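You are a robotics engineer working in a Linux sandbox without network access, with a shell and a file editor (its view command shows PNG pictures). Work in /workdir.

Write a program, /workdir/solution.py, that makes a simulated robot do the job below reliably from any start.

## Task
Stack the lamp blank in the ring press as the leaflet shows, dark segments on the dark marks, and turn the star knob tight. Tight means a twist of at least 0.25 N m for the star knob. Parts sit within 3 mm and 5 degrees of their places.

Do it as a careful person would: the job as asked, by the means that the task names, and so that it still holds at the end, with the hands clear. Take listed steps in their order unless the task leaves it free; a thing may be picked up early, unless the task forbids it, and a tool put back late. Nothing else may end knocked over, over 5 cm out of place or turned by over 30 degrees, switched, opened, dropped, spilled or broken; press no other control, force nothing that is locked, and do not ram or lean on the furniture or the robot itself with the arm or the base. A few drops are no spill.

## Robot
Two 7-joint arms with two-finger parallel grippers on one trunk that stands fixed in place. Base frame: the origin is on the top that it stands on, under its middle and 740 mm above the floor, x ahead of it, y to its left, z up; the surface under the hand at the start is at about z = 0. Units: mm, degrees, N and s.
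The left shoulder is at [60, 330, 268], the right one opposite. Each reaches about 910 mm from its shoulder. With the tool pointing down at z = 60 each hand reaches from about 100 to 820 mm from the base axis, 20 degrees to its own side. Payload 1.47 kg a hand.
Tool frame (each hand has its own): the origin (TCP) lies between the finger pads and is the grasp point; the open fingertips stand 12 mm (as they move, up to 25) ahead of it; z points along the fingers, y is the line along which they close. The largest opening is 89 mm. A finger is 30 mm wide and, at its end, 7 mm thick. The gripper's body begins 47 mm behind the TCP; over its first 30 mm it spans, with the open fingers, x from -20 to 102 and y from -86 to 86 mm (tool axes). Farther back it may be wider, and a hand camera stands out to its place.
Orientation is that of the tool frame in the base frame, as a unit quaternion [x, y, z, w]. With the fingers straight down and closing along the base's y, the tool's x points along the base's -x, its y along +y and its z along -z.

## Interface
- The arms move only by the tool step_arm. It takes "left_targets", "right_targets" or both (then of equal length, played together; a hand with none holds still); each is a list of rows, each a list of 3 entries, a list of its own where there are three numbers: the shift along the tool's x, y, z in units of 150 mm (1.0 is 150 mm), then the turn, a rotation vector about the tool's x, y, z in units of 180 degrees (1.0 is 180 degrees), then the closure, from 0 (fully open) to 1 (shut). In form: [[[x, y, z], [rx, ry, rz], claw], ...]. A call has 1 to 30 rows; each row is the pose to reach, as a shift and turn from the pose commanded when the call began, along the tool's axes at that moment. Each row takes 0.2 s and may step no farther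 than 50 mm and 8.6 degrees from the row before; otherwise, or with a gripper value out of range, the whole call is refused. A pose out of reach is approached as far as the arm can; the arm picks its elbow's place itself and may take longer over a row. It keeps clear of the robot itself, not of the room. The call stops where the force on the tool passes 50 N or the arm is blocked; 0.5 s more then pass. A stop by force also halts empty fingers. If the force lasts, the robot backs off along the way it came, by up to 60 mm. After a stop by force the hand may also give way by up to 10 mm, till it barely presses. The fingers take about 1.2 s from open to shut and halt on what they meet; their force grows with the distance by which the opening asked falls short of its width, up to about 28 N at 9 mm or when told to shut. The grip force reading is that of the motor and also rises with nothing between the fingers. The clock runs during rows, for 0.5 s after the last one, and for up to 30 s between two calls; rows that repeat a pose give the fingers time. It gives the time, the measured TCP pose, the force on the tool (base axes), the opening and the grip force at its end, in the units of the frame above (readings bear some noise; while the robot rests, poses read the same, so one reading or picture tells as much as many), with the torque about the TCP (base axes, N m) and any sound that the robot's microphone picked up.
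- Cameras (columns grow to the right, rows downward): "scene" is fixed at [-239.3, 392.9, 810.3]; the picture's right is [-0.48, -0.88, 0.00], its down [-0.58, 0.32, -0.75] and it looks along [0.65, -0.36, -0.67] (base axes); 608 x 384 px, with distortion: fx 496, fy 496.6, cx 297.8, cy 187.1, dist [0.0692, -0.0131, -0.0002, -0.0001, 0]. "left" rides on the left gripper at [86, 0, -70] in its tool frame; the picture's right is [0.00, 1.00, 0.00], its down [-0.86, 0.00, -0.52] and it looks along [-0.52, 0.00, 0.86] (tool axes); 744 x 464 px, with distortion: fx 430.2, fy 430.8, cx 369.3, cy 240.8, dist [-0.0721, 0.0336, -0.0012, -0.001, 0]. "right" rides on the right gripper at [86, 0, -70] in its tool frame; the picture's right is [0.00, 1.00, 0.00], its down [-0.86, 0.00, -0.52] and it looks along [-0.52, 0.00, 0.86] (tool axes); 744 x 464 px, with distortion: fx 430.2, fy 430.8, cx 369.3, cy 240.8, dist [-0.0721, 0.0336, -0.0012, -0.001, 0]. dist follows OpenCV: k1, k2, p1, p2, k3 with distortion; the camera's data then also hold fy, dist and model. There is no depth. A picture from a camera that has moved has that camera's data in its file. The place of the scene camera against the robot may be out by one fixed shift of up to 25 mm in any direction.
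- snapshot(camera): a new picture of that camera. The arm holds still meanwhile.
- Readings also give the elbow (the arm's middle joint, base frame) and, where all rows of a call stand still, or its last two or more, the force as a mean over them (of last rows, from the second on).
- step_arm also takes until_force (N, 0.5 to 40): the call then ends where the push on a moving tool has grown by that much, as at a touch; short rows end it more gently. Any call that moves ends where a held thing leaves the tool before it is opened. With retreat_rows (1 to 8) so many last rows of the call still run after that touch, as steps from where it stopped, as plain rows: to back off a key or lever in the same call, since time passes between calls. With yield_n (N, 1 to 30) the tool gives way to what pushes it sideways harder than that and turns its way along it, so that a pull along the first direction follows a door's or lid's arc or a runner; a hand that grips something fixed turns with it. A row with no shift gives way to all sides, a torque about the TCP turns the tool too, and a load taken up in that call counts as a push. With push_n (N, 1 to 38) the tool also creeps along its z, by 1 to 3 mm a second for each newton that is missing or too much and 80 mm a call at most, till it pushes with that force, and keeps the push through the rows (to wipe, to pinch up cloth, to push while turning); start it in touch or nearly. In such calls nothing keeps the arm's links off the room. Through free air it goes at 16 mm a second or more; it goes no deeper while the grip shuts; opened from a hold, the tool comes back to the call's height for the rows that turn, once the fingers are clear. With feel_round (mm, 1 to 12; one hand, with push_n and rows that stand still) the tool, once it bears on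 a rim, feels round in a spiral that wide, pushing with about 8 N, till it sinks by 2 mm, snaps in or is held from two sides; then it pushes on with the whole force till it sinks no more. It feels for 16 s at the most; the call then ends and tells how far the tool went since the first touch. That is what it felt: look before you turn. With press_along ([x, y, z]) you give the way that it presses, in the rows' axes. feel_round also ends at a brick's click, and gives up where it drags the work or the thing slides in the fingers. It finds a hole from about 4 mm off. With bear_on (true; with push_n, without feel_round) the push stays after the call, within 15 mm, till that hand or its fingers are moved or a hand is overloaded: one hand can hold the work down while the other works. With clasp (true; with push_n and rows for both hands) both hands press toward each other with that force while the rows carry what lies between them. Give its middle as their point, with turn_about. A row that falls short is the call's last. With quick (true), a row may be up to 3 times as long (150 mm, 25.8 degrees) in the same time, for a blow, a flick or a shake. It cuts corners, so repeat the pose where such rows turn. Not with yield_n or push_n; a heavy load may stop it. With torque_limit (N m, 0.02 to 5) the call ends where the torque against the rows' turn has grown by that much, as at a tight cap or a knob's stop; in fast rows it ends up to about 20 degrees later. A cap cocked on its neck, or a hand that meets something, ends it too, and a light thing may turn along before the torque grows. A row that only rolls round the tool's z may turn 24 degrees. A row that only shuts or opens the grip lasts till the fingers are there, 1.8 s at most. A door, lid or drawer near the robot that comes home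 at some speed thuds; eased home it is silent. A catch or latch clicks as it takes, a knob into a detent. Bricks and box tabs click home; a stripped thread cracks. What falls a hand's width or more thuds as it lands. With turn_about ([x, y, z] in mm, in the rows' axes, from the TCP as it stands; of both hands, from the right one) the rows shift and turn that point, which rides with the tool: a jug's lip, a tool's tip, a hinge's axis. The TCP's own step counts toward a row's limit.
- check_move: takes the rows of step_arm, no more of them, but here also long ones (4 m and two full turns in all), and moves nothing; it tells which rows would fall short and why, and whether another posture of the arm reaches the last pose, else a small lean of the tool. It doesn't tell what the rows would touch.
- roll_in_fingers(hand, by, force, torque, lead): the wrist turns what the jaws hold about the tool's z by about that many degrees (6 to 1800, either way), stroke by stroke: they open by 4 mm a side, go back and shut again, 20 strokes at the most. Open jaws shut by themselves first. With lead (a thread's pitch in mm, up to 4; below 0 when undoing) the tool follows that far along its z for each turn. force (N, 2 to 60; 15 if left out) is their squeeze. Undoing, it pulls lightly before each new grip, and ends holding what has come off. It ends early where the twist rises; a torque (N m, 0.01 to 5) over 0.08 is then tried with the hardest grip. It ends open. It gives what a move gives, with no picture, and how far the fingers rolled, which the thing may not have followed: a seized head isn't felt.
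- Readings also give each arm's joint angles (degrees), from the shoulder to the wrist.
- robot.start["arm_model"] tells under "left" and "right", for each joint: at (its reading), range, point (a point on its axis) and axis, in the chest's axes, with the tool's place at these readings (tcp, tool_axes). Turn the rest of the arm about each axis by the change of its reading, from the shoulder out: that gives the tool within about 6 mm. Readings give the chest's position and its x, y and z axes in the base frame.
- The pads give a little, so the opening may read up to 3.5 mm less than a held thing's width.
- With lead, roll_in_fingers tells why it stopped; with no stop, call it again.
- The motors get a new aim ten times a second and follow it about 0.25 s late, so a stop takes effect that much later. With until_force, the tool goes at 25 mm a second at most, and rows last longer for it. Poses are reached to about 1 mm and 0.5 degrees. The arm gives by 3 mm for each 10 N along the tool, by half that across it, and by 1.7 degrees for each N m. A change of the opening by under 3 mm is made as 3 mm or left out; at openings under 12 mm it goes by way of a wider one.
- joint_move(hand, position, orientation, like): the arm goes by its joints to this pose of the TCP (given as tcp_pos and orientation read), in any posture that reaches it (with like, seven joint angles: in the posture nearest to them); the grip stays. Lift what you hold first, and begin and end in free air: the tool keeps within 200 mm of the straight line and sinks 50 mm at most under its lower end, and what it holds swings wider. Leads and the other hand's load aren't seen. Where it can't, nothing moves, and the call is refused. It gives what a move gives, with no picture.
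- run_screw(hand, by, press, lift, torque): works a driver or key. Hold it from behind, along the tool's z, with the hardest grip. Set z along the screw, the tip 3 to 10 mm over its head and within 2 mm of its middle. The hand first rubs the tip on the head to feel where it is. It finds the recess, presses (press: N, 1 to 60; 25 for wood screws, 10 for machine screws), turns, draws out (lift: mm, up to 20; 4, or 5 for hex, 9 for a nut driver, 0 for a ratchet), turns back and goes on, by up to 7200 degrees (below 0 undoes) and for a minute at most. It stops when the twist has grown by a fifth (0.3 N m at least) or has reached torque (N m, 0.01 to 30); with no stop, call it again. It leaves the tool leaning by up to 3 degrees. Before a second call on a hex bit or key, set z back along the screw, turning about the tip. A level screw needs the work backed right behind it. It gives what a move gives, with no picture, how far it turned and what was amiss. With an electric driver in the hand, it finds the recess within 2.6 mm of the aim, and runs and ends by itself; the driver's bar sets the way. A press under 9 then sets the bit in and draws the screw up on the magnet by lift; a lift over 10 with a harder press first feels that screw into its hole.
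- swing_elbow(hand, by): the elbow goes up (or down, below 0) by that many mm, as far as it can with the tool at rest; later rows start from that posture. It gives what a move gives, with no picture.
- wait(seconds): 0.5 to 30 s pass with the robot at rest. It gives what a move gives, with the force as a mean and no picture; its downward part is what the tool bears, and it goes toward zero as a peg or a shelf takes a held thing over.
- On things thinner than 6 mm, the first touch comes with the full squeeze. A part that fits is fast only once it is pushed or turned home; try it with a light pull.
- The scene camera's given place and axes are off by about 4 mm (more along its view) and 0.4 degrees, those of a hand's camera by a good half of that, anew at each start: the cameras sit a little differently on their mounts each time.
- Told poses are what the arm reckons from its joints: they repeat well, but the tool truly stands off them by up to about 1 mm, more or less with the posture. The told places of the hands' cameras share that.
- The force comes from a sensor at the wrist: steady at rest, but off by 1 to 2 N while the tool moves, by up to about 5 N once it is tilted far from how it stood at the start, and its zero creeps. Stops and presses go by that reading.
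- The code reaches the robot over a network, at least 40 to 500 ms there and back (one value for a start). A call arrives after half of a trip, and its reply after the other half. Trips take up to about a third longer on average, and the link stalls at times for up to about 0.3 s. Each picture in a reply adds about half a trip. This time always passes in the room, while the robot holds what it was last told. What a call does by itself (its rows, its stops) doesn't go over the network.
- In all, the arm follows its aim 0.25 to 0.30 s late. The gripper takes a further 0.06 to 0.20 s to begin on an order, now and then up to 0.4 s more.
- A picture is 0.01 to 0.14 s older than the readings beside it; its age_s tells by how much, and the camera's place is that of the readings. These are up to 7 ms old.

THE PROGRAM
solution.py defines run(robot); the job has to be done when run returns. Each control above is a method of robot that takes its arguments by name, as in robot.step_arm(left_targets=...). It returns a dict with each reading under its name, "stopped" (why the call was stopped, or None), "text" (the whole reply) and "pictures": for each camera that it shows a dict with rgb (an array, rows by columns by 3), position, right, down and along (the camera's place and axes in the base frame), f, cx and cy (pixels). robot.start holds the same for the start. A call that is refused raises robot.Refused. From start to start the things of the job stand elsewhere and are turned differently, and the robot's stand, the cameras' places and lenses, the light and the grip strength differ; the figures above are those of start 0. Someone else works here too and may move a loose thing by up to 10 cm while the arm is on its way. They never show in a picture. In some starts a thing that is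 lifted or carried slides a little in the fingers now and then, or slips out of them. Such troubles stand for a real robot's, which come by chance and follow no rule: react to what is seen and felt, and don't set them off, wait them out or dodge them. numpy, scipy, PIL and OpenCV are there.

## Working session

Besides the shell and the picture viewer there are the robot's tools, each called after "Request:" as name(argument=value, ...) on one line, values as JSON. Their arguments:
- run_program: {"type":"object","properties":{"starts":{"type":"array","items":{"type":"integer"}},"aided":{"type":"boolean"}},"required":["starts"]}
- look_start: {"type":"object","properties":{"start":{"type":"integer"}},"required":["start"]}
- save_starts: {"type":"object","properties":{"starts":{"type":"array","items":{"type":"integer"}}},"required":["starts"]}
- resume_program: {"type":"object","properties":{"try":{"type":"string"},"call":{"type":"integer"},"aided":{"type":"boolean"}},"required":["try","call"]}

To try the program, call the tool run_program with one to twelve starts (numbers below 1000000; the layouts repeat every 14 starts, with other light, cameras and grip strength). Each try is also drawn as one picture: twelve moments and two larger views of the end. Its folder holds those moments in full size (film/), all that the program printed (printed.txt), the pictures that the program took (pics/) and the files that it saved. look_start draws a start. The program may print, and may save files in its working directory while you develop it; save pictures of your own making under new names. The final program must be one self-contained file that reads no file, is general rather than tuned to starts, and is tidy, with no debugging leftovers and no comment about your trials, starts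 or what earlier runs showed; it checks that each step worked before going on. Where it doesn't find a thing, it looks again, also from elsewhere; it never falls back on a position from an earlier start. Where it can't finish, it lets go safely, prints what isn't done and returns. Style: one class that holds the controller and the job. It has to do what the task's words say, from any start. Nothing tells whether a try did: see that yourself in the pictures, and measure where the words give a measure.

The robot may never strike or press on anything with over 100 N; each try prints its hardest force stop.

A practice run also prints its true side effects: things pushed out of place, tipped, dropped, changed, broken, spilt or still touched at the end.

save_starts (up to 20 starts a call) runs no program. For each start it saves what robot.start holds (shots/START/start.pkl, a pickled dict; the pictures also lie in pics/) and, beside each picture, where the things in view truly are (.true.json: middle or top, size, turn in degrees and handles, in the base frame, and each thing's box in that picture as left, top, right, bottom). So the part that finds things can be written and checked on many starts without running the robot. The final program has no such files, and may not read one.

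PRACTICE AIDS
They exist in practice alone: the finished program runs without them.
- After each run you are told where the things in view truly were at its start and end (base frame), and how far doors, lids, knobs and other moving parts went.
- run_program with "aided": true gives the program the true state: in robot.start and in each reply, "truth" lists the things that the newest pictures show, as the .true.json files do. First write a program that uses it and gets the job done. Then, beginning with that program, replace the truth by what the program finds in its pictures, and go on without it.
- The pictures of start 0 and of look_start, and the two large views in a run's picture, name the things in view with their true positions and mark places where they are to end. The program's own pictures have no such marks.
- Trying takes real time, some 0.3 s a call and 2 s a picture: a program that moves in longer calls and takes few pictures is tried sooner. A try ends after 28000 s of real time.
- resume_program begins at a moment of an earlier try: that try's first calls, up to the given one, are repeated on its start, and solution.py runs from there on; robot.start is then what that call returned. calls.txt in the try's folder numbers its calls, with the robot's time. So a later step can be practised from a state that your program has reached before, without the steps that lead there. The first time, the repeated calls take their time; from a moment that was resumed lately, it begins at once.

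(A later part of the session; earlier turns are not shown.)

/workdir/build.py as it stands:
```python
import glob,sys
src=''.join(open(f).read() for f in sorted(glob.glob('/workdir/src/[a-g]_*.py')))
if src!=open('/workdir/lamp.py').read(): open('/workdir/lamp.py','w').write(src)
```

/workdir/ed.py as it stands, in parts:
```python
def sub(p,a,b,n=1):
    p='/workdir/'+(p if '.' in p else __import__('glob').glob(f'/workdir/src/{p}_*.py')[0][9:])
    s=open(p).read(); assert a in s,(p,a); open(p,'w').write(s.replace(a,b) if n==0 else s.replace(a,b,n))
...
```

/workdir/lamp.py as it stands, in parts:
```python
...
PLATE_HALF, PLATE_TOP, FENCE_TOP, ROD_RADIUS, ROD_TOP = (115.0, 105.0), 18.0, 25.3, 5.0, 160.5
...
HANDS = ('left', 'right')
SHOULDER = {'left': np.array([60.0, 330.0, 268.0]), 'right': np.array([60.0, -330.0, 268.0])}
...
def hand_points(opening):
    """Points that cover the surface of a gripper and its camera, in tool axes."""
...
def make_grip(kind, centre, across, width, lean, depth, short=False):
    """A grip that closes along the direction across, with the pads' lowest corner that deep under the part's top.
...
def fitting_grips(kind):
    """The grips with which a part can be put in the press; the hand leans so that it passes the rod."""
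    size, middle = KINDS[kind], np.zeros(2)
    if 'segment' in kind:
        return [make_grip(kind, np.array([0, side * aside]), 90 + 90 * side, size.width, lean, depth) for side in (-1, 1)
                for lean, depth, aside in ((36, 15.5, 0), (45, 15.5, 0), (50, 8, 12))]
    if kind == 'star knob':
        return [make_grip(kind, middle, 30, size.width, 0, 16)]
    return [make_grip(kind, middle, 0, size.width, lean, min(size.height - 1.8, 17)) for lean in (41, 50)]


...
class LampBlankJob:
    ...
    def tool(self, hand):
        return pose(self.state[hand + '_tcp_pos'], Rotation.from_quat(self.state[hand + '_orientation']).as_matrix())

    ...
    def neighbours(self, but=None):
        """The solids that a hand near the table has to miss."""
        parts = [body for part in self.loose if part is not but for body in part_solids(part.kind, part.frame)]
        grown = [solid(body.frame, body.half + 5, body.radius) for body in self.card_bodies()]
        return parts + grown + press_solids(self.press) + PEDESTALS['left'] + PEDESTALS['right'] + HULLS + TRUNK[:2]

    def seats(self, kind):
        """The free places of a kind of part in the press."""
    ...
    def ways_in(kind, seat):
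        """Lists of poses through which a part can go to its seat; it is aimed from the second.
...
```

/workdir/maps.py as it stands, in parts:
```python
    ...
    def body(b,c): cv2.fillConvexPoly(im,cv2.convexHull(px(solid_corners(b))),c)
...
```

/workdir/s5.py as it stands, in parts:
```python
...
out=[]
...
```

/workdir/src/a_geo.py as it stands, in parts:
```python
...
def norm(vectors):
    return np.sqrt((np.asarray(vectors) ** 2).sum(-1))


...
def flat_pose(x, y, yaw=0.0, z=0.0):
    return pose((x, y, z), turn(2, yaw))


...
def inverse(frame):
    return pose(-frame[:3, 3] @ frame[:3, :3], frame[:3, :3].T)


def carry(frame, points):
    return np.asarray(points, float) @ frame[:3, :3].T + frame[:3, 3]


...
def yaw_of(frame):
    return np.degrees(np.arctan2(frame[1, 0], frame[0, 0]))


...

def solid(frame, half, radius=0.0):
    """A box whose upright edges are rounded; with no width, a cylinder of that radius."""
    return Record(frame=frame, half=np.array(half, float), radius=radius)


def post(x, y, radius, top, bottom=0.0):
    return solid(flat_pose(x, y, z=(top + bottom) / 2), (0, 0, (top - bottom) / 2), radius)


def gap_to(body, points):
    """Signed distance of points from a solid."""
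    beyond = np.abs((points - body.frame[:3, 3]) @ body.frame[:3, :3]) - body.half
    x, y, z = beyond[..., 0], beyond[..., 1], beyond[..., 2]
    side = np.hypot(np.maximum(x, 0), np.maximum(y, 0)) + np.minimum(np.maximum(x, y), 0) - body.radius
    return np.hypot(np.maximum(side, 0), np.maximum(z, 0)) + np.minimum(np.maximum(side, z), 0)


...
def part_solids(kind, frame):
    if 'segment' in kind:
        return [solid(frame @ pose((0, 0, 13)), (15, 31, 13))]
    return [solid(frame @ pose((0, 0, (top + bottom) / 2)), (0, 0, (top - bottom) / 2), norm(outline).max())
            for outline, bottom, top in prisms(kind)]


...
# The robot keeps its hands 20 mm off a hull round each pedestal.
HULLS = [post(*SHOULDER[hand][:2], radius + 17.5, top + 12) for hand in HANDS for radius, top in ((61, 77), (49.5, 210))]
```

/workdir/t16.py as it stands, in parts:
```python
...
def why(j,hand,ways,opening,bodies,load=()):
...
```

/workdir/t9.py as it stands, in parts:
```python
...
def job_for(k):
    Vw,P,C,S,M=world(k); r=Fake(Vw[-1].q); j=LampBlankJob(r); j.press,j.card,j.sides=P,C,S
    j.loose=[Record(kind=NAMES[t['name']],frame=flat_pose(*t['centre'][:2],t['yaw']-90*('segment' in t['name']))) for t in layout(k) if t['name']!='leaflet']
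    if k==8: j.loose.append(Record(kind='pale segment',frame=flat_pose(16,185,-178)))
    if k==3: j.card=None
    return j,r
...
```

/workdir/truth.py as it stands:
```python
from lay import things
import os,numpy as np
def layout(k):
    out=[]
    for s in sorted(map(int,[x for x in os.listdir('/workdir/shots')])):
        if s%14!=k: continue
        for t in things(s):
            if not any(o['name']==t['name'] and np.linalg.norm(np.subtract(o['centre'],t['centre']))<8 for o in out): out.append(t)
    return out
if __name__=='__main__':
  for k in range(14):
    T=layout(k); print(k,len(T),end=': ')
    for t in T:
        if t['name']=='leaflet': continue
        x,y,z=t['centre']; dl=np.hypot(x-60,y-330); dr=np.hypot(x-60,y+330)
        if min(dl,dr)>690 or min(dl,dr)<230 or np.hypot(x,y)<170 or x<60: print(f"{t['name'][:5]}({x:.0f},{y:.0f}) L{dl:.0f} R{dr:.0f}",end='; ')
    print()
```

```bash
cd /workdir && cat dev.py && cat t9.py && cat all9.sh && cat t16.py && cat t18.py && cat t21.py && cat ed.py && cat ev.py && cat lk.py && nproc && free -g
```

```text
"""Development wrapper: logging, saved looks, saved states for resume."""
import sys,time,pickle,os,json,traceback,functools
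sys.path.insert(0,'/workdir')
import numpy as np
import lamp
from lamp import *
np.set_printoptions(precision=1,suppress=True,linewidth=200)
LOG=open('log.txt','w'); T0=time.time()
def log(*a): print(*a,file=LOG,flush=True)
def fmt(T):
    return 'None' if T is None else f'({T[0,3]:.1f},{T[1,3]:.1f},{T[2,3]:.1f} y{yaw_of(T):.1f} t{tilt_of(T):.1f})'
class Spy:
    def __init__(s,robot): s.r=robot; s.start=robot.start; s.Refused=robot.Refused; s.n=0; s.last=robot.start; s.truth=robot.start.get('truth'); s.pic=None
    def __getattr__(s,name):
        f=getattr(s.r,name)
        def call(**k):
            s.n+=1
            try: o=f(**k)
            except s.r.Refused as e:
                log(f'  #{s.n} {name} REFUSED {e}')
                if name=='joint_move':
                    j=JOB[0]; h=k['hand']; line=np.linspace(j.joints(h),k['like'],12); g=j.gauge(h)(line); T=link_frames(h,line)[0][:,6]
                    log('     from',j.joints(h),'to',np.array(k['like']),'p',np.array(k['position']),f'slack {g.min():.0f} idx{g.min(0).argmin()} sink{T[[0,-1],2].min()-T[:,2].min():.0f}')
                raise
            if 'truth' in o: s.truth=o['truth']
            if name=='snapshot': s.pic=o['pictures'][k['camera']]; return o
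            s.last=o
            h=k.get('hand') or ('left' if 'left_targets' in k else 'right')
            ex={a:b for a,b in k.items() if a not in('press_along','left_targets','right_targets','position','orientation','like','hand')}
            rows=len(k.get(h+'_targets',[]))
            extra=[l for l in o['text'].split('\n') if l and not any(l.startswith(x) for x in('t:','left_','right_','chest','truth','right joints','left joints','stopped in'))]
            if name=='joint_move': ex='dq%.0f'%np.abs(np.array(o[h+'_joint angles'])-k['like']).max()
            log(f"  #{s.n} t{o['t']:.0f} {name[:5]} {h[0]} {rows or ''} {ex or ''} p{np.array(o[h+'_tcp_pos'])} F{np.array(o[h+'_wrist_force'])} M{np.array(o[h+'_wrist_torque'])*100} op{o[h+'_opening']} g{o[h+'_grip_force']}",('STOP '+str(o['stopped']).split(';')[0]) if o['stopped'] else '',' | '.join(extra)[:400])
            j=JOB[0]
            if j is not None and j.sides is not None:
                j.state=o; g=make_gauge(h,j.room_bodies(h)+j.table_bodies()[-2:]*(j.card is not None),j.carried(h)[:0],all_balls(HANDS[h=='left'],j.joints(HANDS[h=='left']),j.carried(HANDS[h=='left'])))(j.joints(h))[0]
                if g.min()<-10: log(f'   NEAR {g.min():.0f} idx{g.argmin()} J{j.joints(h)}')
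            return o
        return call
def state(j): return {k:v for k,v in vars(j).items() if k not in('robot','state','survey')}
def short(x):
    if isinstance(x,np.ndarray): return fmt(x) if x.shape==(4,4) else str(x) if x.size<9 else f'arr{x.shape}'
    if isinstance(x,Record):
        if hasattr(x,'rgb'): return 'view'
        if hasattr(x,'grip'): return f'plan[{x.hand} {short(x.part)} lean{x.grip.lean} w{x.grip.width} play{x.play} c{getattr(x,"total",0):.0f} spot{short(x.spot)}]'
        if hasattr(x,'kind'): return x.kind+fmt(x.frame)
        if hasattr(x,'cost'): return f'opts{len(x.cost)} c{x.cost.min():.0f}'
        return 'rec'
    if isinstance(x,(list,tuple)): return '['+' '.join(map(short,x))+']'
    if isinstance(x,float): return f'{x:.2f}'
    return str(x)
def trace(owner,name,enter=False,skip=1):
    f=getattr(owner,name)
    @functools.wraps(f)
    def g(*a,**k):
        t=time.time()
        if enter: log(f'{name}({" ".join(map(short,a[skip:]))}) real{time.time()-T0:.0f}')
        r=f(*a,**k)
        log(f' {name}{"" if enter else short(a[skip:])} -> {short(r)}'+(f' [{time.time()-t:.0f}s]' if time.time()-t>3 else '')); return r
    setattr(owner,name,g)
J=LampBlankJob
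for n in('pick','put_in','search'): trace(J,n,True)
for n in('plan_transfer','touch_down','sight_press','forget','suspect','thread_on','seat_segment','screw_on','leave_seated','carry_to','find_rod','tighten'):
    if hasattr(J,n): trace(J,n)
_tr=J.travel
def travel(s,hand,options):
    r=_tr(s,hand,options)
    if r is None:
        log(' TRAVEL FAILED',hand); pickle.dump((state(s),{k:x for k,x in s.state.items() if k not in('pictures','text')},hand,options),open(f'travel{s.robot.n}.pkl','wb'))
    return r
J.travel=travel
_look=J.look; LOOKS=[]
def look(s,hand,picture=None):
    v=_look(s,hand,picture); r=s.robot
    LOOKS.append(pickle.dumps(dict(n=r.n,hand=hand,caller=sys._getframe(1).f_code.co_name,pic={k:x for k,x in r.pic.items() if k!='rgb'},job=state(s),state={k:x for k,x in s.state.items() if k not in('pictures','text')},truth=r.truth)))
    os.makedirs('looks',exist_ok=True); open(f'looks/{r.n:03d}.pkl','wb').write(LOOKS.pop()); cv2.imwrite(f'looks/{r.n:03d}.png',r.pic['rgb'][...,::-1])
    log(f'  #{r.n} look {hand} by {sys._getframe(1).f_code.co_name}'); return v
J.look=look
_la=lamp.lies_at
def lies_at(view,mask,kind,seat):
    o,_,top=prisms(kind)[-1]; f,sh,c=fit_edges([view],[mask],edges_of(o,top,2.5),seat,(3,3,0.3,1e-3,1e-3,4),(6,4,3,2,2),faint=True)
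    r=_la(view,mask,kind,seat); log(f' lies_at {r} share{sh:.2f} off{apart(f,seat):.1f}',fmt(seat),true_near(kind,seat)); return r
lamp.lies_at=lies_at
_fh=lamp.fit_hold
def fit_hold(view,kind,in_tool):
    r=_fh(view,kind,in_tool); tool=view.tool
    d=None if r is None else np.r_[r[:3,3]-in_tool[:3,3],Rotation.from_matrix(r[:3,:3]@in_tool[:3,:3].T).as_rotvec(degrees=True)]
    log(' fit_hold change',d,'world',fmt(tool@(in_tool if r is None else r)),true_near(kind,tool@in_tool)); return r
lamp.fit_hold=fit_hold
SPY=[None]; JOB=[None]
def true_near(kind,F):
    T=SPY[0].truth
    if not T: return ''
    T=T['things'] if isinstance(T,dict) else T
    T=[t for t in T if t['name'][:4]==kind[:4] or kind=='washer' and 'washer' in t['name']]
    if not T: return 'true: none'
    t=min(T,key=lambda t:norm(np.array(t['centre'])-F[:3,3])); return f"true {t['centre']} yaw{wrap(t['yaw']-90*('segm' in kind)):.0f} tilt{t['tilt']}"
_ts=J.take_stock
def take_stock(s,views):
    before={id(p):p.frame for p in s.loose}; keep=list(s.loose); r=_ts(s,views)
    for p in s.loose:
        if id(p) not in before: log('  new',short(p),true_near(p.kind,p.frame))
        elif before[id(p)] is not p.frame: log('  upd',short(p),f'by {apart(p.frame,before[id(p)]):.1f}',true_near(p.kind,p.frame))
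    return r
J.take_stock=take_stock
STUCK=[]
_np=J.next_part
def next_part(s):
    os.makedirs('states',exist_ok=True); pickle.dump(state(s),open(f'states/{s.robot.n:03d}.pkl','wb'))
    log(f'=== state {s.robot.n} stack {len(s.stack)} loose {len(s.loose)} unseen {s.unseen.sum():.0f}')
    if len(s.stack)>=CONF.get('stop',99): raise RuntimeError('dev stop')
    STUCK.append(len(s.stack))
    if STUCK.count(len(s.stack))>CONF.get('stuck',12): raise RuntimeError('dev stuck')
    return _np(s)
J.next_part=next_part
CONF=json.load(open('/workdir/conf.json'))
def run(robot):
    spy=SPY[0]=Spy(robot); j=JOB[0]=J(spy)
    if CONF.get('state') and robot.start['t']>0:
        vars(j).update(pickle.load(open(CONF['state'],'rb'))); spy.n=int(os.path.basename(CONF['state'])[:3]); j.survey=lambda:True
        if 'left_tcp_pos' not in j.state: j.state=spy.wait(seconds=0.5)
    try:
        if CONF.get('script'): exec(open(CONF['script']).read(),{**globals(),'j':j,'robot':spy})
        else: j.run()
    except RuntimeError as e: log('ABORT',e)
    except Exception: log(traceback.format_exc()); print(traceback.format_exc()[-200:])
    log('END stack',len(j.stack),f'real {time.time()-T0:.0f}s'); print('stack',len(j.stack),f'real {time.time()-T0:.0f}')
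from ds import *
from truth import layout
from t7 import NAMES
import time,sys,types
V=os.environ.get('V')
class Fake:
    class Refused(Exception): pass
    def __init__(s,q):
        s.start={}; s.z=[]; s.n=0; s.top={h:0 for h in HANDS}
        for h in HANDS: s.set(h,np.array(q[h])); s.start[h+'_opening']=89
        s.start['stopped']=None
    def set(s,h,q):
        T=tool_pose(h,q); s.start.update({h+'_joint angles':q,h+'_tcp_pos':T[:3,3],h+'_orientation':Rotation.from_matrix(T[:3,:3]).as_quat()})
    def joint_move(s,hand,position,orientation,like): s.set(hand,np.array(like)); s.n+=1; s.top[hand]=max(s.top[hand],position[2]); s.z.append(round(position[2])); return s.start
def job_for(k):
    Vw,P,C,S,M=world(k); r=Fake(Vw[-1].q); j=LampBlankJob(r); j.press,j.card,j.sides=P,C,S
    j.loose=[Record(kind=NAMES[t['name']],frame=flat_pose(*t['centre'][:2],t['yaw']-90*('segment' in t['name']))) for t in layout(k) if t['name']!='leaflet']
    if k==8: j.loose.append(Record(kind='pale segment',frame=flat_pose(16,185,-178)))
    if k==3: j.card=None
    return j,r
if __name__=='__main__':
  for k in map(int,sys.argv[1:]):
    j,r=job_for(k); t0=time.time(); out=[]
    while len(j.stack)<14:
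        kind=ORDER[len(j.stack)]; parts=[p for p in j.loose if p.kind==kind]
        if not parts: out.append('none '+kind); break
        t=time.time(); plan=j.plan_transfer(parts); t=time.time()-t; n0=r.n
        if plan is None:
            out.append(f'FAIL {kind} {[p.frame[:2,3] for p in parts]} {t:.0f}s'); j.loose.remove(parts[0]); j.stack.append(Record(kind=kind,frame=j.seats(kind)[0])); continue
        h=plan.hand; r.start[h+'_opening']=plan.grip.width+plan.play
        a=j.travel(h,plan); j.loose=[p for p in j.loose if p is not plan.part]
        j.held=Record(hand=h,kind=kind,frame=inverse(plan.grip.tool),width=plan.grip.width); r.start[h+'_opening']=plan.grip.width
        r.top[h]=0; r.z=[]; put=j.plan_put(h,kind,j.held.frame,plan.grip.width,plan.spot); b=j.travel(h,put); j.held=None
        out.append(f"{kind[:2]}{'' if plan.spot is None else '*'}:{h[0]}{plan.grip.lean}/{plan.grip.width:.0f}{'/9' if plan.play<18 else ''}{'' if plan.grip.doubt<30 else ' d%.0f'%plan.grip.doubt} c{plan.total:.0f} m{r.n-n0}"+(f' Z{r.z}' if r.top[h]>(190 if 'seg' in kind else 270) else '')+(' NOPATH' if a is None or b is None else '')+(f' {t:.0f}s' if t>4 else ''))
        part=Record(kind=kind,frame=put.ways[put.index[b or 0]][-1]); j.mishaps=[]
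        (j.stack if plan.spot is None else j.loose).append(part)
        if len(out)>30: break
    print(k,f'{time.time()-t0:.0f}s',r.n,' | '.join(o for o in out if V or '*' in o or 'Z' in o or 'NOP' in o or 'FAIL' in o or o[-1]=='s' or int(o.split(' c')[1].split()[0])>150),flush=True)
export OMP_NUM_THREADS=1
python3 t9.py 1 3 5 7 9 11 13 > /tmp/a.txt 2>&1 &
python3 t9.py 0 2 4 6 8 10 12 > /tmp/b.txt 2>&1; wait; cat /tmp/a.txt /tmp/b.txt
from t9 import *
def why(j,hand,ways,opening,bodies,load=()):
    carried=np.vstack([hand_balls(opening),load_balls(load)]); room=make_gauge(hand,j.room_bodies(hand),carried)
    above,low=(make_gauge(hand,j.table_bodies(),b) for b in(carried,carried[:0])); pts=hand_points(opening); out=[]
    for tools in ways:
        s=f'gap{hand_gap(tools,pts,bodies):.0f}'
        for t in (tools[0],tools[-1]):
            q=postures(hand,t)
            if len(q):
                g=np.minimum(room(q).min(1),low(q).min(1)+6); k=g.argmax(); s+=f' n{len(q)} sl{g[k]:.0f}(room{room(q)[k].min():.0f}@{room(q)[k].argmin()} ab{above(q)[k].min():.0f})'
            else: s+=' n0'
        out.append(s)
    return out
if __name__=='__main__':
  for k in (1,8):
    j,r=job_for(k); j.loose=[]; print(k,j.press[:2,3],yaw_of(j.press))
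    kind='pale segment'; seats=j.seats(kind); seat=min(seats,key=lambda s:min(norm(s[:2,3]-SHOULDER[h][:2]) for h in HANDS)); print(seat[:2,3])
    j.stack=[Record(kind='dark segment',frame=s) for s in j.seats('dark segment')]
    bodies=[b for b in j.neighbours() if b.frame[2,3]+b.half[2]>FENCE_TOP+1]
    for h in HANDS:
      for g in fitting_grips(kind):
        for first in ((30,80),(8,80)):
          way=[seat@pose((o,0,u)) for o,u in (first,(min(first[0],12),46),(6,32),(6,10),(0,10),(0,0))]
          print(h,g.lean,first,why(j,h,[[f@g.tool for f in way]],42,bodies,part_solids(kind,inverse(g.tool))))
import t9,sys
from t9 import *
import lamp
_t=LampBlankJob.travel
def travel(s,hand,o):
    q0=s.joints(hand); r=_t(s,hand,o)
    if r is None:
        g=s.gauge(hand); c=o.cost+TRAVEL_COST*joint_distance(o.joints,q0); b=np.argsort(c)[:2]; other=HANDS[hand=='left']
        print('NOPATH',hand,'held' if s.held else '',q0,g(q0).min(),g(q0).argmin(),'other',s.joints(other))
        for k in b:
            L=g(np.linspace(q0,o.joints[k],12)); print('   goal',o.joints[k].round(),o.cost[k].round(),L.min(1).round(),L.argmin(1))
    return r
LampBlankJob.travel=travel
exec(open('t9.py').read().split("if __name__=='__main__':")[1].replace('\n  ','\n'))
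from t9 import *
P=hand_points(30); kind='pale segment'
for k in (8,1):
    j,r=job_for(k); j.loose=[]; seat=min(j.seats(kind),key=lambda s:min(norm(s[:2,3]-SHOULDER[h][:2]) for h in HANDS)); h='left' if k==8 else 'right'
    B=[post(*SHOULDER[h][:2],61,77),post(*SHOULDER[h][:2],49.5,210)]
    nb=[solid(seat@pose((-60,0,0))@flat_pose(0,0,a)@pose((60,0,13)),(15,18.6,13)) for a in(45,-45)]
    for across in (0,180):
      for lean in (45,53,60):
        for depth in (15.5,11,9):
          g=make_grip(kind,np.zeros(2),across,30,lean,depth); d=turn(2,across-90)[:,0]
          for rel in (0,3):
            # largest shift at which the pads clear the neighbours by 1 mm
            sh=0
            while sh<25 and min(gap_to(b,carry(raised(seat@shifted(g.tool,d*(sh+1)),rel),np.vstack([hand_points(30),hand_points(36)]))).min() for b in nb)>0.7: sh+=1
            T=shifted(g.tool,d*sh)
            if across==0 or lean==53: print(k,across,lean,depth,'rel',rel,'shift',sh,[round(hand_gap([seat@pose((o,0,u))@T],P,B),1) for o,u in((0,rel),(3,7.3),(6,7.3),(3,46))],end=' | ' if rel==0 else '\n')
def sub(p,a,b,n=1):
    p='/workdir/'+(p if '.' in p else __import__('glob').glob(f'/workdir/src/{p}_*.py')[0][9:])
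    s=open(p).read(); assert a in s,(p,a); open(p,'w').write(s.replace(a,b) if n==0 else s.replace(a,b,n))
def cut(p,a,b,new):
    """replace from marker a up to (not including) marker b"""
    p='/workdir/'+(p if '.' in p else __import__('glob').glob(f'/workdir/src/{p}_*.py')[0][9:])
    s=open(p).read(); i=s.index(a); k=s.index(b,i+1) if b else len(s); open(p,'w').write(s[:i]+new+s[k:])
"""notable events in logs: python3 ev.py 024 [024_start2 ...]"""
import sys,glob,re,numpy as np
for pat in sys.argv[1:]:
  for d in sorted(glob.glob(f'/workdir/runs/{pat}*' if '_' not in pat else f'/workdir/runs/{pat}')):
    out=[]; st='-'; n=0
    for l in open(d+'/log.txt'):
        m=re.match(r'=== state (\d+) stack (\d+)',l)
        if m: st=m[2]
        m=re.match(r'  #(\d+)',l)
        if m: n=m[1]
        e=None
        if l.startswith('search'): e='search'
        elif 'feel_round' in l: e='feel'+(re.search(r'touch: (\[.*?\])',l)[1].replace(' ','') if 'touch: ' in l else '')
        elif re.match(r' (pick|seat_segment|thread_on|screw_on|leave_seated|tighten).*-> False',l): e=l.split('[')[0].split()[0]+'-FAIL'
        elif 'TRAVEL FAILED' in l: e='travel-FAIL'
        elif 'REFUSED' in l: e='refused'
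        elif l.startswith(' forget'): e='forget:'+l[8:].split('(')[0]
        elif l.startswith('   NEAR'): e='near'+l.split()[1]+l.split()[2]
        elif 'leant' in l or 'blocked' in l: e='LEANT:'+l[l.index(' g'):][7:90].strip()
        elif 'sound' in l or 'thud' in l or 'left the' in l: e='SOUND:'+l[l.index(' g'):][7:110].strip()
        elif l.startswith(' fit_hold change'):
            if 'None' in l: e='hold?'
            else:
                v=np.array(l[l.index('[')+1:l.index(']')].split(),float)
                if np.linalg.norm(v[:3])>3 or abs(v[4])>1: e='slid(%.0f,%.0f,%.0fdeg)'%(v[0],v[2],v[4])
        elif l.startswith('pick') and 'spotNone' not in l: e='fetch'
        elif l.startswith('  upd') and float(re.search(r' by ([\d.]+)',l)[1])>8: e='moved%s:%s'%(re.search(r' by ([\d.]+)',l)[1],l[6:].split('(')[0])
        elif l.startswith(' plan_transfer') and '-> None' in l: e='NOPLAN'
        elif l.startswith('Traceback'): e='CRASH'
        elif l.startswith('END'): e=l.strip()
        if e and not (out and out[-1].split(' ',1)[1][:4]==e[:4]=='near'): out.append(f's{st}#{n} {e}')
    print(d.split('/')[-1],'; '.join(out)[:1800])
import pickle,glob,sys,os,numpy as np,cv2
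import build
from lamp import *
from cam import save,grid
np.set_printoptions(precision=2,suppress=True,linewidth=180)
class R0:
    start={}
def rundir(r): return r if '/' in str(r) else glob.glob(f'/workdir/runs/{r}*')[0]
def load(run,n):
    d=pickle.load(open(f'{rundir(run)}/looks/{int(n):03d}.pkl','rb')); j=LampBlankJob(R0); vars(j).update(d['job']); j.state=d['state']
    pic=dict(d['pic'],rgb=cv2.imread(f'{rundir(run)}/looks/{int(n):03d}.png')[...,::-1].copy()); v=j.look(d['hand'],pic); v.raw=pic['rgb']; v.caller=d['caller']; j.truth=d['truth']
    return j,v
def dots(im,v,frame,edges,col):
    for u in project(v,carry(frame,edges[:,:3])): cv2.circle(im,tuple(np.round(u*4).astype(int)),4,col,-1,cv2.LINE_AA,2)
def overlay(j,v,gain=1.0):
    im=np.clip(v.raw*gain,0,255).astype(np.uint8)
    cv2.drawContours(im,cv2.findContours(v.clear,cv2.RETR_LIST,cv2.CHAIN_APPROX_NONE)[0],-1,(0,255,0),1)
    if j.press is not None: dots(im,v,j.press,press_edges(),(0,255,255))
    for p in j.loose+j.stack: dots(im,v,p.frame,part_edges(p.kind),(255,0,255))
    if j.held: dots(im,v,j.tool(j.held.hand)@j.held.frame,part_edges(j.held.kind),(255,255,0))
    return im
if __name__=='__main__':
    ims=[]
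    for n in sys.argv[2:]:
        run,n=n.split(':') if ':' in n else (sys.argv[1],n)
        j,v=load(run,n); im=overlay(j,v); cv2.putText(im,f'{n} {v.caller}',(5,20),0,.6,(255,255,0),2); ims.append(im)
    save('a',grid(ims,2) if len(ims)>1 else ims[0])
2
               total        used        free      shared  buff/cache   available
Mem:               3           0           3           0           0           3
Swap:              0           0           0
```

```bash
cd /workdir && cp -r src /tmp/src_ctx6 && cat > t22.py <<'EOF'
from t16 import *
for k in (8,1):
    j,r=job_for(k); j.loose=[]
    kind='pale segment'; seats=j.seats(kind); seat=min(seats,key=lambda s:min(norm(s[:2,3]-SHOULDER[h][:2]) for h in HANDS)); print(k,j.press[:2,3],seat[:2,3])
    j.stack=[Record(kind='dark segment',frame=s) for s in j.seats('dark segment')]
    bodies=[b for b in j.neighbours() if b.frame[2,3]+b.half[2]>FENCE_TOP+1]
    for h in HANDS:
      for g in fitting_grips(kind):
        for n,way in enumerate(j.ways_in(kind,seat)):
          w=why(j,h,[[f@g.tool for f in way]],32,bodies,part_solids(kind,inverse(g.tool)))[0]
          if 'n0' not in w: print(h,g.lean,round(g.tool[1,3]),n,w)
EOF
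export OMP_NUM_THREADS=1; python3 t22.py; python3 t18.py 1
```

```text
8 [194.19 209.63] [151.71 252.  ]
left 36 -7 0 gap-24 n149 sl-21(room-21@59 ab-21) n114 sl2(room2@35 ab-49)
left 36 -7 1 gap-10 n168 sl-6(room-6@59 ab-6) n114 sl2(room2@35 ab-49)
left 36 -7 2 gap-5 n173 sl3(room3@59 ab-4) n116 sl6(room6@35 ab-49)
left 45 -7 0 gap-22 n172 sl-16(room-16@59 ab-16) n160 sl7(room7@35 ab-49)
left 45 -7 1 gap-9 n173 sl-1(room-1@59 ab-1) n160 sl7(room7@35 ab-49)
left 45 -7 2 gap-4 n173 sl6(room6@59 ab-3) n159 sl10(room10@35 ab-49)
left 50 -20 0 gap-10 n172 sl-7(room-7@37 ab-7) n160 sl15(room15@13 ab-49)
left 50 -20 1 gap-2 n170 sl9(room9@59 ab8) n160 sl15(room15@13 ab-49)
left 50 -20 2 gap2 n171 sl16(room16@59 ab1) n161 sl17(room17@13 ab-49)
left 36 7 0 gap-37 n91 sl-33(room-33@64 ab-33) n89 sl-6(room-6@40 ab-49)
left 36 7 1 gap-19 n95 sl-15(room-15@64 ab-15) n89 sl-6(room-6@40 ab-49)
left 36 7 2 gap-10 n125 sl-6(room-6@64 ab-6) n107 sl-2(room-2@40 ab-49)
left 45 7 0 gap-34 n119 sl-28(room-28@64 ab-28) n110 sl-2(room-2@40 ab-49)
left 45 7 1 gap-17 n143 sl-12(room-12@64 ab-12) n110 sl-2(room-2@40 ab-49)
left 45 7 2 gap-10 n152 sl-3(room-3@64 ab-3) n127 sl1(room1@40 ab-49)
left 50 20 0 gap-24 n144 sl-19(room-19@64 ab-19) n141 sl5(room5@40 ab-49)
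left 50 20 1 gap-9 n144 sl-4(room-4@64 ab-4) n141 sl5(room5@40 ab-49)
left 50 20 2 gap-5 n142 sl4(room4@64 ab1) n146 sl8(room8@40 ab-49)
right 36 7 0 gap-37 n127 sl-46(room-46@837 ab15) n159 sl-12(room-12@721 ab-49)
right 36 7 1 gap-19 n133 sl-30(room-30@837 ab3) n159 sl-12(room-12@721 ab-49)
right 36 7 2 gap-10 n140 sl-21(room-21@837 ab-4) n171 sl-7(room-7@721 ab-49)
right 45 7 0 gap-34 n159 sl-36(room-36@837 ab17) n202 sl-10(room-10@721 ab-49)
right 45 7 1 gap-17 n163 sl-23(room-23@837 ab4) n202 sl-10(room-10@721 ab-49)
right 45 7 2 gap-10 n176 sl-15(room-15@837 ab-3) n254 sl-5(room-5@721 ab-49)
right 50 20 0 gap-24 n172 sl-29(room-29@837 ab28) n235 sl-2(room-2@721 ab-49)
right 50 20 1 gap-9 n178 sl-15(room-15@837 ab8) n235 sl-2(room-2@721 ab-49)
right 50 20 2 gap-5 n191 sl-8(room-8@837 ab1) n299 sl2(room2@721 ab-49)
1 [ 194.42 -190.27] [ 151.97 -232.67]
left 36 -7 0 gap-18 n135 sl-29(room-29@832 ab15) n159 sl6(room6@716 ab-49)
left 36 -7 1 gap-2 n131 sl-13(room-13@832 ab3) n159 sl6(room6@716 ab-49)
left 36 -7 2 gap3 n140 sl-3(room-3@832 ab-4) n190 sl11(room11@716 ab-49)
left 45 -7 0 gap-15 n157 sl-21(room-21@832 ab17) n226 sl9(room9@716 ab-49)
left 45 -7 1 gap-2 n169 sl-6(room-6@832 ab4) n226 sl9(room9@716 ab-49)
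left 45 -7 2 gap3 n184 sl2(room2@832 ab-3) n302 sl13(room13@716 ab-49)
left 50 -20 0 gap-5 n172 sl-11(room-11@832 ab28) n268 sl-0(room-0@594 ab-49)
left 50 -20 1 gap4 n180 sl3(room3@832 ab8) n268 sl-0(room-0@594 ab-49)
left 50 -20 2 gap11 n208 sl7(room7@594 ab1) n293 sl-5(room-5@594 ab-49)
left 36 7 1 gap-4 n28 sl-16(room-16@837 ab3) n44 sl3(room3@721 ab-49)
left 36 7 2 gap1 n51 sl-6(room-6@837 ab-4) n38 sl8(room8@721 ab-49)
right 36 -7 0 gap-18 n113 sl-14(room-14@59 ab-14) n112 sl12(room12@35 ab-49)
right 36 -7 1 gap-2 n141 sl3(room3@59 ab3) n112 sl12(room12@35 ab-49)
right 36 -7 2 gap3 n140 sl12(room12@59 ab-4) n120 sl16(room16@35 ab-49)
right 45 -7 0 gap-15 n142 sl-10(room-10@59 ab-10) n151 sl16(room16@35 ab-49)
right 45 -7 1 gap-2 n145 sl7(room7@59 ab4) n151 sl16(room16@35 ab-49)
right 45 -7 2 gap3 n152 sl15(room15@59 ab-3) n159 sl19(room19@35 ab-49)
right 50 -20 0 gap-5 n139 sl0(room0@59 ab0) n140 sl-0(room-0@594 ab-49)
right 50 -20 1 gap4 n140 sl11(room11@594 ab8) n140 sl-0(room-0@594 ab-49)
right 50 -20 2 gap11 n144 sl7(room7@594 ab1) n150 sl-5(room-5@594 ab-49)
right 36 7 0 gap-23 n131 sl-18(room-18@64 ab-18) n107 sl9(room9@40 ab-49)
right 36 7 1 gap-4 n148 sl0(room0@64 ab0) n107 sl9(room9@40 ab-49)
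right 36 7 2 gap1 n171 sl9(room9@64 ab-4) n114 sl13(room13@40 ab-49)
right 45 7 0 gap-20 n172 sl-14(room-14@64 ab-14) n137 sl12(room12@40 ab-49)
right 45 7 1 gap-5 n172 sl3(room3@64 ab3) n137 sl12(room12@40 ab-49)
right 45 7 2 gap1 n170 sl12(room12@64 ab-3) n160 sl16(room16@40 ab-49)
right 50 20 0 gap-10 n171 sl-5(room-5@64 ab-5) n160 sl19(room19@40 ab-49)
right 50 20 1 gap1 n173 sl11(room11@64 ab8) n160 sl19(room19@40 ab-49)
right 50 20 2 gap8 n171 sl19(room19@64 ab1) n160 sl23(room23@40 ab-49)
NOPATH right  [-150.   -5.    0.  115.    0.   70. -120.] 50.527001840419615 1020 other [  90.   -5.    0.  115.    0.   70. -120.]
   goal [ 39.  20.  56. 126. -24.  45.  66.] 69.0 [ 51.  60.  63.  67.  71. -24. -49. -40.  -5. -16. -22. -72.] [1020 1015 1015 1015 1015  971  972  964 1013 1012 1013 1024]
   goal [ 31.  26.  65. 125. -33.  48.  72.] 72.0 [ 51.  61.  64.  69.  75. -20. -51. -38.   4. -11. -20. -61.] [1020 1015 1015 1015 1015  971  961  963 1013 1013 1013 1024]
NOPATH right  [-28.86 -44.37  77.45 144.73  14.72  72.66 117.  ] 1.5779908965632927 889 other [  15.   -5.    0.  115.    0.   70. -120.]
   goal [-63. -39. 130. 131. -58. -55.  45.] 130.0 [  2.  32.  45.  42.  40.  39.  39.  25.  13.   8.   3. -43.] [ 889  888  542  542  542  542  542  858  858  858 1045 1045]
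   goal [-71. -34. 139. 133. -58. -49.  39.] 134.0 [  2.  28.  49.  49.  42.  24.   6.  -8. -15. -12.   3. -43.] [ 889  888  542  542  858  858  858  858  858  858  858 1045]
1 76s 178 da*:r0/30 d54 c181 m22 Z[273, 273, 273, 232, 192, 146, 101, 101, 101, 101, 101, 171, 233, 221, 196, 101, 101, 101, 101, 93] NOPATH 8s | da*:r48/57 d58 c198 m2 NOPATH 7s | pa:r36/30 c98 m20 Z[109, 179, 203, 165, 133, 105, 109, 109, 137] | pa*:r38/30 c185 m10 | pa:r50/30 d88 c262 m14
```

```bash
cd /workdir && cat > t22.py <<'EOF'
from t16 import *
j,r=job_for(8); j.loose=[]
kind='pale segment'; seats=j.seats(kind); seat=min(seats,key=lambda s:min(norm(s[:2,3]-SHOULDER[h][:2]) for h in HANDS)); print(j.press[:2,3],seat[:2,3],yaw_of(seat))
B=[post(*SHOULDER['left'][:2],61,77),post(*SHOULDER['left'][:2],49.5,210)]
for lean,depth,aside in((50,8,12),(55,8,12),(60,8,12),(50,8,14),(45,8,14),(50,6,14)):
  g=make_grip(kind,np.array([0,-aside]),0,30,lean,depth)
  print(lean,depth,aside,g.tool[:3,3])
  for op in(30,32,42):
    P=hand_points(op); out=[]
    for f in j.ways_in(kind,seat)[2]+[seat]:
        c=carry(f@g.tool,P); d=np.min([gap_to(b,c) for b in B],0); dh=np.min([gap_to(b,c) for b in HULLS],0)
        out.append(f'{d.min():.1f}/{dh.min():.1f}')
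    print('  ',op,out,P[d.argmin()],c[d.argmin()].round())
EOF
python3 t22.py; ls st; ls runs | tail -20; cat s5.py
```

```text
[194.19 209.63] [151.71 252.  ] 135.0792221141583
50 8 12 [  0.   -19.88  45.35]
   30 ['29.1/11.6', '29.1/11.6', '25.1/4.4', '27.3/6.2', '23.9/2.9', '19.4/-1.0'] [  8.    57.   -27.33] [137. 318.  87.]
   32 ['28.4/10.9', '28.4/10.9', '24.5/4.0', '26.6/5.7', '23.2/2.4', '18.8/-1.7'] [  8.    58.   -27.45] [136. 318.  87.]
   42 ['24.8/7.3', '24.8/7.3', '22.0/1.8', '24.0/4.2', '20.3/1.1', '16.2/-1.9'] [  0.    63.   -28.33] [136. 326.  82.]
55 8 12 [  0.   -20.86  44.44]
   30 ['30.8/13.3', '30.8/13.3', '25.1/4.3', '27.2/6.6', '24.3/4.2', '19.9/0.8'] [  8.    57.   -27.33] [139. 320.  85.]
   32 ['30.0/12.5', '30.0/12.5', '24.6/3.6', '26.6/5.9', '23.7/3.4', '19.2/0.1'] [  8.    58.   -27.45] [138. 320.  85.]
   42 ['26.6/9.1', '26.6/9.1', '21.9/1.5', '23.9/2.9', '20.8/-0.0', '16.4/-3.3'] [  8.    63.   -28.33] [135. 324.  85.]
60 8 12 [  0.   -21.62  43.33]
   30 ['32.2/14.7', '32.2/14.7', '24.8/5.4', '26.9/7.1', '24.5/5.6', '20.5/2.4'] [  8.    57.   -27.33] [140. 321.  82.]
   32 ['31.5/14.0', '31.5/14.0', '24.2/4.8', '26.3/6.6', '23.9/4.9', '19.9/1.7'] [  8.    58.   -27.45] [140. 322.  82.]
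   42 ['28.2/10.7', '28.2/9.6', '21.7/1.6', '23.6/3.8', '21.1/1.5', '16.8/-1.6'] [  8.    63.   -28.33] [137. 326.  82.]
50 8 14 [  0.   -21.88  45.35]
   30 ['30.3/12.8', '30.3/12.8', '26.4/5.3', '28.4/7.3', '25.1/4.0', '20.4/0.2'] [  8.    57.   -27.33] [138. 319.  87.]
   32 ['29.5/12.0', '29.5/12.0', '25.8/4.8', '27.9/6.7', '24.4/3.3', '19.8/-0.5'] [  8.    58.   -27.45] [137. 320.  87.]
   42 ['26.1/8.6', '26.1/8.6', '22.9/2.5', '25.2/4.9', '21.5/2.4', '17.2/-1.3'] [  8.    63.   -28.33] [134. 324.  88.]
45 8 14 [  0.   -20.84  46.05]
   30 ['28.2/10.7', '28.2/10.7', '26.4/5.9', '28.4/7.6', '24.5/4.0', '19.9/0.0'] [  8.    57.   -27.33] [136. 317.  89.]
   32 ['27.8/10.3', '27.8/10.3', '25.8/5.2', '27.8/7.3', '23.9/3.7', '19.4/0.1'] [  8.    58.   -27.45] [135. 317.  89.]
   42 ['24.2/6.7', '24.2/6.7', '22.7/2.3', '25.1/4.4', '21.2/0.8', '16.7/-2.4'] [  0.    63.   -28.33] [136. 325.  84.]
50 6 14 [  0.   -22.06  47.35]
   30 ['30.5/13.0', '30.5/13.0', '27.3/6.8', '29.4/8.5', '25.9/5.2', '21.5/0.3'] [  8.    57.   -27.33] [138. 319.  89.]
   32 ['29.8/12.3', '29.8/12.3', '26.8/6.5', '28.8/8.1', '25.3/4.7', '21.0/0.1'] [  8.    58.   -27.45] [137. 320.  89.]
   42 ['26.3/8.8', '26.3/8.8', '23.9/3.7', '26.3/5.8', '22.6/2.6', '18.3/-0.5'] [  0.    63.   -28.33] [138. 327.  84.]
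272.pkl
019_start12
020_start12
021_start12
022_start12
023_start12
024_start0
024_start2
024_start4
024_start5
024_start7
024_start9
025_start7
026_start29
026_start30
026_start36
026_start37
026_start38
026_start39
027_start36
028_start36
import re
h='left'; kind='pale segment'; seat=j.seats(kind)[0]
def row(T,c):
    m=inverse(j.tool(h))@T; return [list(m[:3,3]/150),list(Rotation.from_matrix(m[:3,:3]).as_rotvec(degrees=True)/180),c]
out=[]
for lean in (36,53,64):
 for tang in (0,20,-20):
  for up in (0,25,60):
   for c in ((1.0,0.3) if tang==0 and up==0 else (1.0,)):
    g=make_grip(kind,np.zeros(2),0,30,lean,15.5)
    A,B,C=(seat@pose((o,tang,u))@g.tool for o,u in((-25,110),(-25,up),(35,up)))
    r=robot.r.check_move(left_targets=[row(T,c) for T in (A,B,C)])['text']; m=re.search(r'\(row (\d): (.*?); short by ([\d.]+)',r)
    if m and m[1]=='3':
        T=seat@pose((35-float(m[3]),tang,up))@g.tool; out.append((T,c)); log(lean,tang,up,c,'limit',35-float(m[3]),m[2][-12:],'gap',round(hand_gap([T],hand_points(30),PEDESTALS['left'][1:2]),1))
    else: log(lean,tang,up,c,r[:140])
pickle.dump(out,open('/tmp/selfcol.pkl','wb'))
```

```bash
cd /workdir && cat > /tmp/e1.py <<'EOF'
from ed import *
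sub('a','''def solid(frame, half, radius=0.0):
    """A box whose upright edges are rounded; with no width, a cylinder of that radius."""
    return Record(frame=frame, half=np.array(half, float), radius=radius)


def post(x, y, radius, top, bottom=0.0):
    return solid(flat_pose(x, y, z=(top + bottom) / 2), (0, 0, (top - bottom) / 2), radius)
''','''def solid(frame, half, radius=0.0, skin=0.0):
    """A box whose upright edges are rounded; with no width, a cylinder of that radius. A skin adds to it all round."""
    return Record(frame=frame, half=np.array(half, float), radius=radius, skin=skin)


def post(x, y, radius, top, bottom=0.0, skin=0.0):
    return solid(flat_pose(x, y, z=(top + bottom) / 2), (0, 0, (top - bottom) / 2), radius, skin)
''')
sub('a','np.minimum(np.maximum(side, z), 0)\n','np.minimum(np.maximum(side, z), 0) - body.skin\n')
sub('a','post(*SHOULDER[hand][:2], radius + 17.5, top + 12) for','post(*SHOULDER[hand][:2], radius, top, skin=17.5) for')
sub('f','grown = [solid(body.frame, body.half + 5, body.radius) for','grown = [solid(body.frame, body.half, skin=5) for')
sub('e','(50, 8, 12))]','(55, 8, 13))]')
EOF
PYTHONPATH=. python3 /tmp/e1.py && python3 build.py && export OMP_NUM_THREADS=1; (V=1 python3 t9.py 8 7 > /tmp/a.txt &  V=1 python3 t18.py 1 ; wait; cat /tmp/a.txt); python3 - <<'EOF'
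from truth import layout
for k in (1,7):
    print(k,[(t['name'][:6],[round(x) for x in t['centre'][:2]],round(t['yaw'])) for t in layout(k)])
EOF
```

```text
NOPATH right  [-150.   -5.    0.  115.    0.   70. -120.] 50.527001840419615 1020 other [  90.   -5.    0.  115.    0.   70. -120.]
   goal [ 39.  20.  56. 126. -24.  45.  66.] 69.0 [ 51.  60.  63.  67.  71. -24. -49. -40.  -5. -16. -22. -72.] [1020 1015 1015 1015 1015  971  972  964 1013 1012 1013 1024]
   goal [ 31.  26.  65. 125. -33.  48.  72.] 72.0 [ 51.  61.  64.  69.  75. -20. -51. -38.   4. -11. -20. -61.] [1020 1015 1015 1015 1015  971  961  963 1013 1013 1013 1024]
NOPATH right  [-28.86 -44.37  77.45 144.73  14.72  72.66 117.  ] 1.5779908965632927 889 other [  15.   -5.    0.  115.    0.   70. -120.]
   goal [-63. -39. 130. 131. -58. -55.  45.] 128.0 [  2.  32.  45.  42.  40.  39.  39.  25.  13.   8.   3. -43.] [ 889  888  542  542  542  542  542  858  858  858 1045 1045]
   goal [-71. -34. 139. 133. -58. -49.  39.] 131.0 [  2.  28.  49.  49.  42.  24.   6.  -8. -15. -12.   3. -43.] [ 889  888  542  542  858  858  858  858  858  858  858 1045]
1 81s 172 da:l36/30 c65 m8 | da:l36/30 c79 m8 | da*:r0/30 d54 c181 m22 Z[273, 273, 273, 232, 192, 146, 101, 101, 101, 101, 101, 171, 233, 221, 196, 101, 101, 101, 101, 93] NOPATH 8s | da:r36/30 c61 m5 | da*:r48/57 d58 c193 m2 NOPATH 8s | da:l36/30 c47 m16 | pa:r36/30 c99 m19 Z[109, 109, 109, 166, 264, 188, 109, 109, 109, 137] | pa:r36/30 c90 m10 | pa*:r38/30 c185 m11 | pa:l36/30 c90 m12 | pa:r55/30/9 d96 c261 m13 | sh:l41/53 c61 m11 | la:l41/58 c55 m4 | mi:r41/50 c89 m9 | sm:r41/42 c52 m6 | wa:r41/36 c42 m5 | st:r0/56 c137 m11
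8 48s 162 da:r36/30 c55 m5 | da:l36/30 c98 m12 | da:l45/30 c122 m9 | da:l36/30 c160 m16 Z[109, 189, 259, 265, 203, 109, 137] | pa:r36/30 c53 m7 | pa:r36/30 c80 m8 | pa*:l48/62 d58 c171 m9 | pa:r36/30 c91 m14 | pa*:r38/57 d43 c385 m7 | pa:l55/30 d96 c286 m18 | sh:r41/53 c92 m16 | la:r41/58 c94 m10 | mi:r41/50 c55 m5 | sm:r41/42 c67 m9 | wa:r41/36 c37 m3 | st:l0/56 c113 m14
7 55s 110 da:l36/30 c44 m9 | da:l36/30 c37 m5 | da:l36/30 c48 m5 | da*:l-25/57 d132 c307 m11 13s | da:r36/30 c51 m12 | pa:l36/30 c37 m9 | pa:r36/30 c68 m11 | pa:r36/30 c54 m8 | pa:r36/30 c61 m11 | sh:r41/53 c29 m4 | la:r41/58 c39 m4 | mi:r41/50 c40 m3 | sm:r41/42 c55 m6 | wa:r41/36 c35 m5 | st*:r38/56 c54 m3 5s | st:r0/56 c31 m4
1 [('dark s', [213, -369], -159), ('pale s', [40, -450], -45), ('dark s', [200, 58], -143), ('pale s', [332, -221], 87), ('dark s', [31, 140], 45), ('pale s', [254, -578], -174), ('dark s', [75, 220], -139), ('pale s', [16, -622], -16), ('should', [399, 142], 142), ('large ', [324, -332], 177), ('middle', [142, -457], 176), ('small ', [177, -542], 127), ('thick ', [287, -453], 175), ('star k', [217, 257], 67)]
7 [('dark s', [261, -73], -93), ('pale s', [705, -105], -110), ('dark s', [190, -182], -33), ('pale s', [745, -336], -76), ('dark s', [29, -227], 7), ('pale s', [621, -79], 111), ('dark s', [401, -313], 147), ('pale s', [783, -83], 76), ('should', [223, 141], -91), ('large ', [623, 50], -14), ('middle', [380, 106], 9), ('small ', [784, 66], 29), ('thick ', [691, -227], 2), ('star k', [135, 1], 67), ('leafle', [614, 271], 0)]
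```

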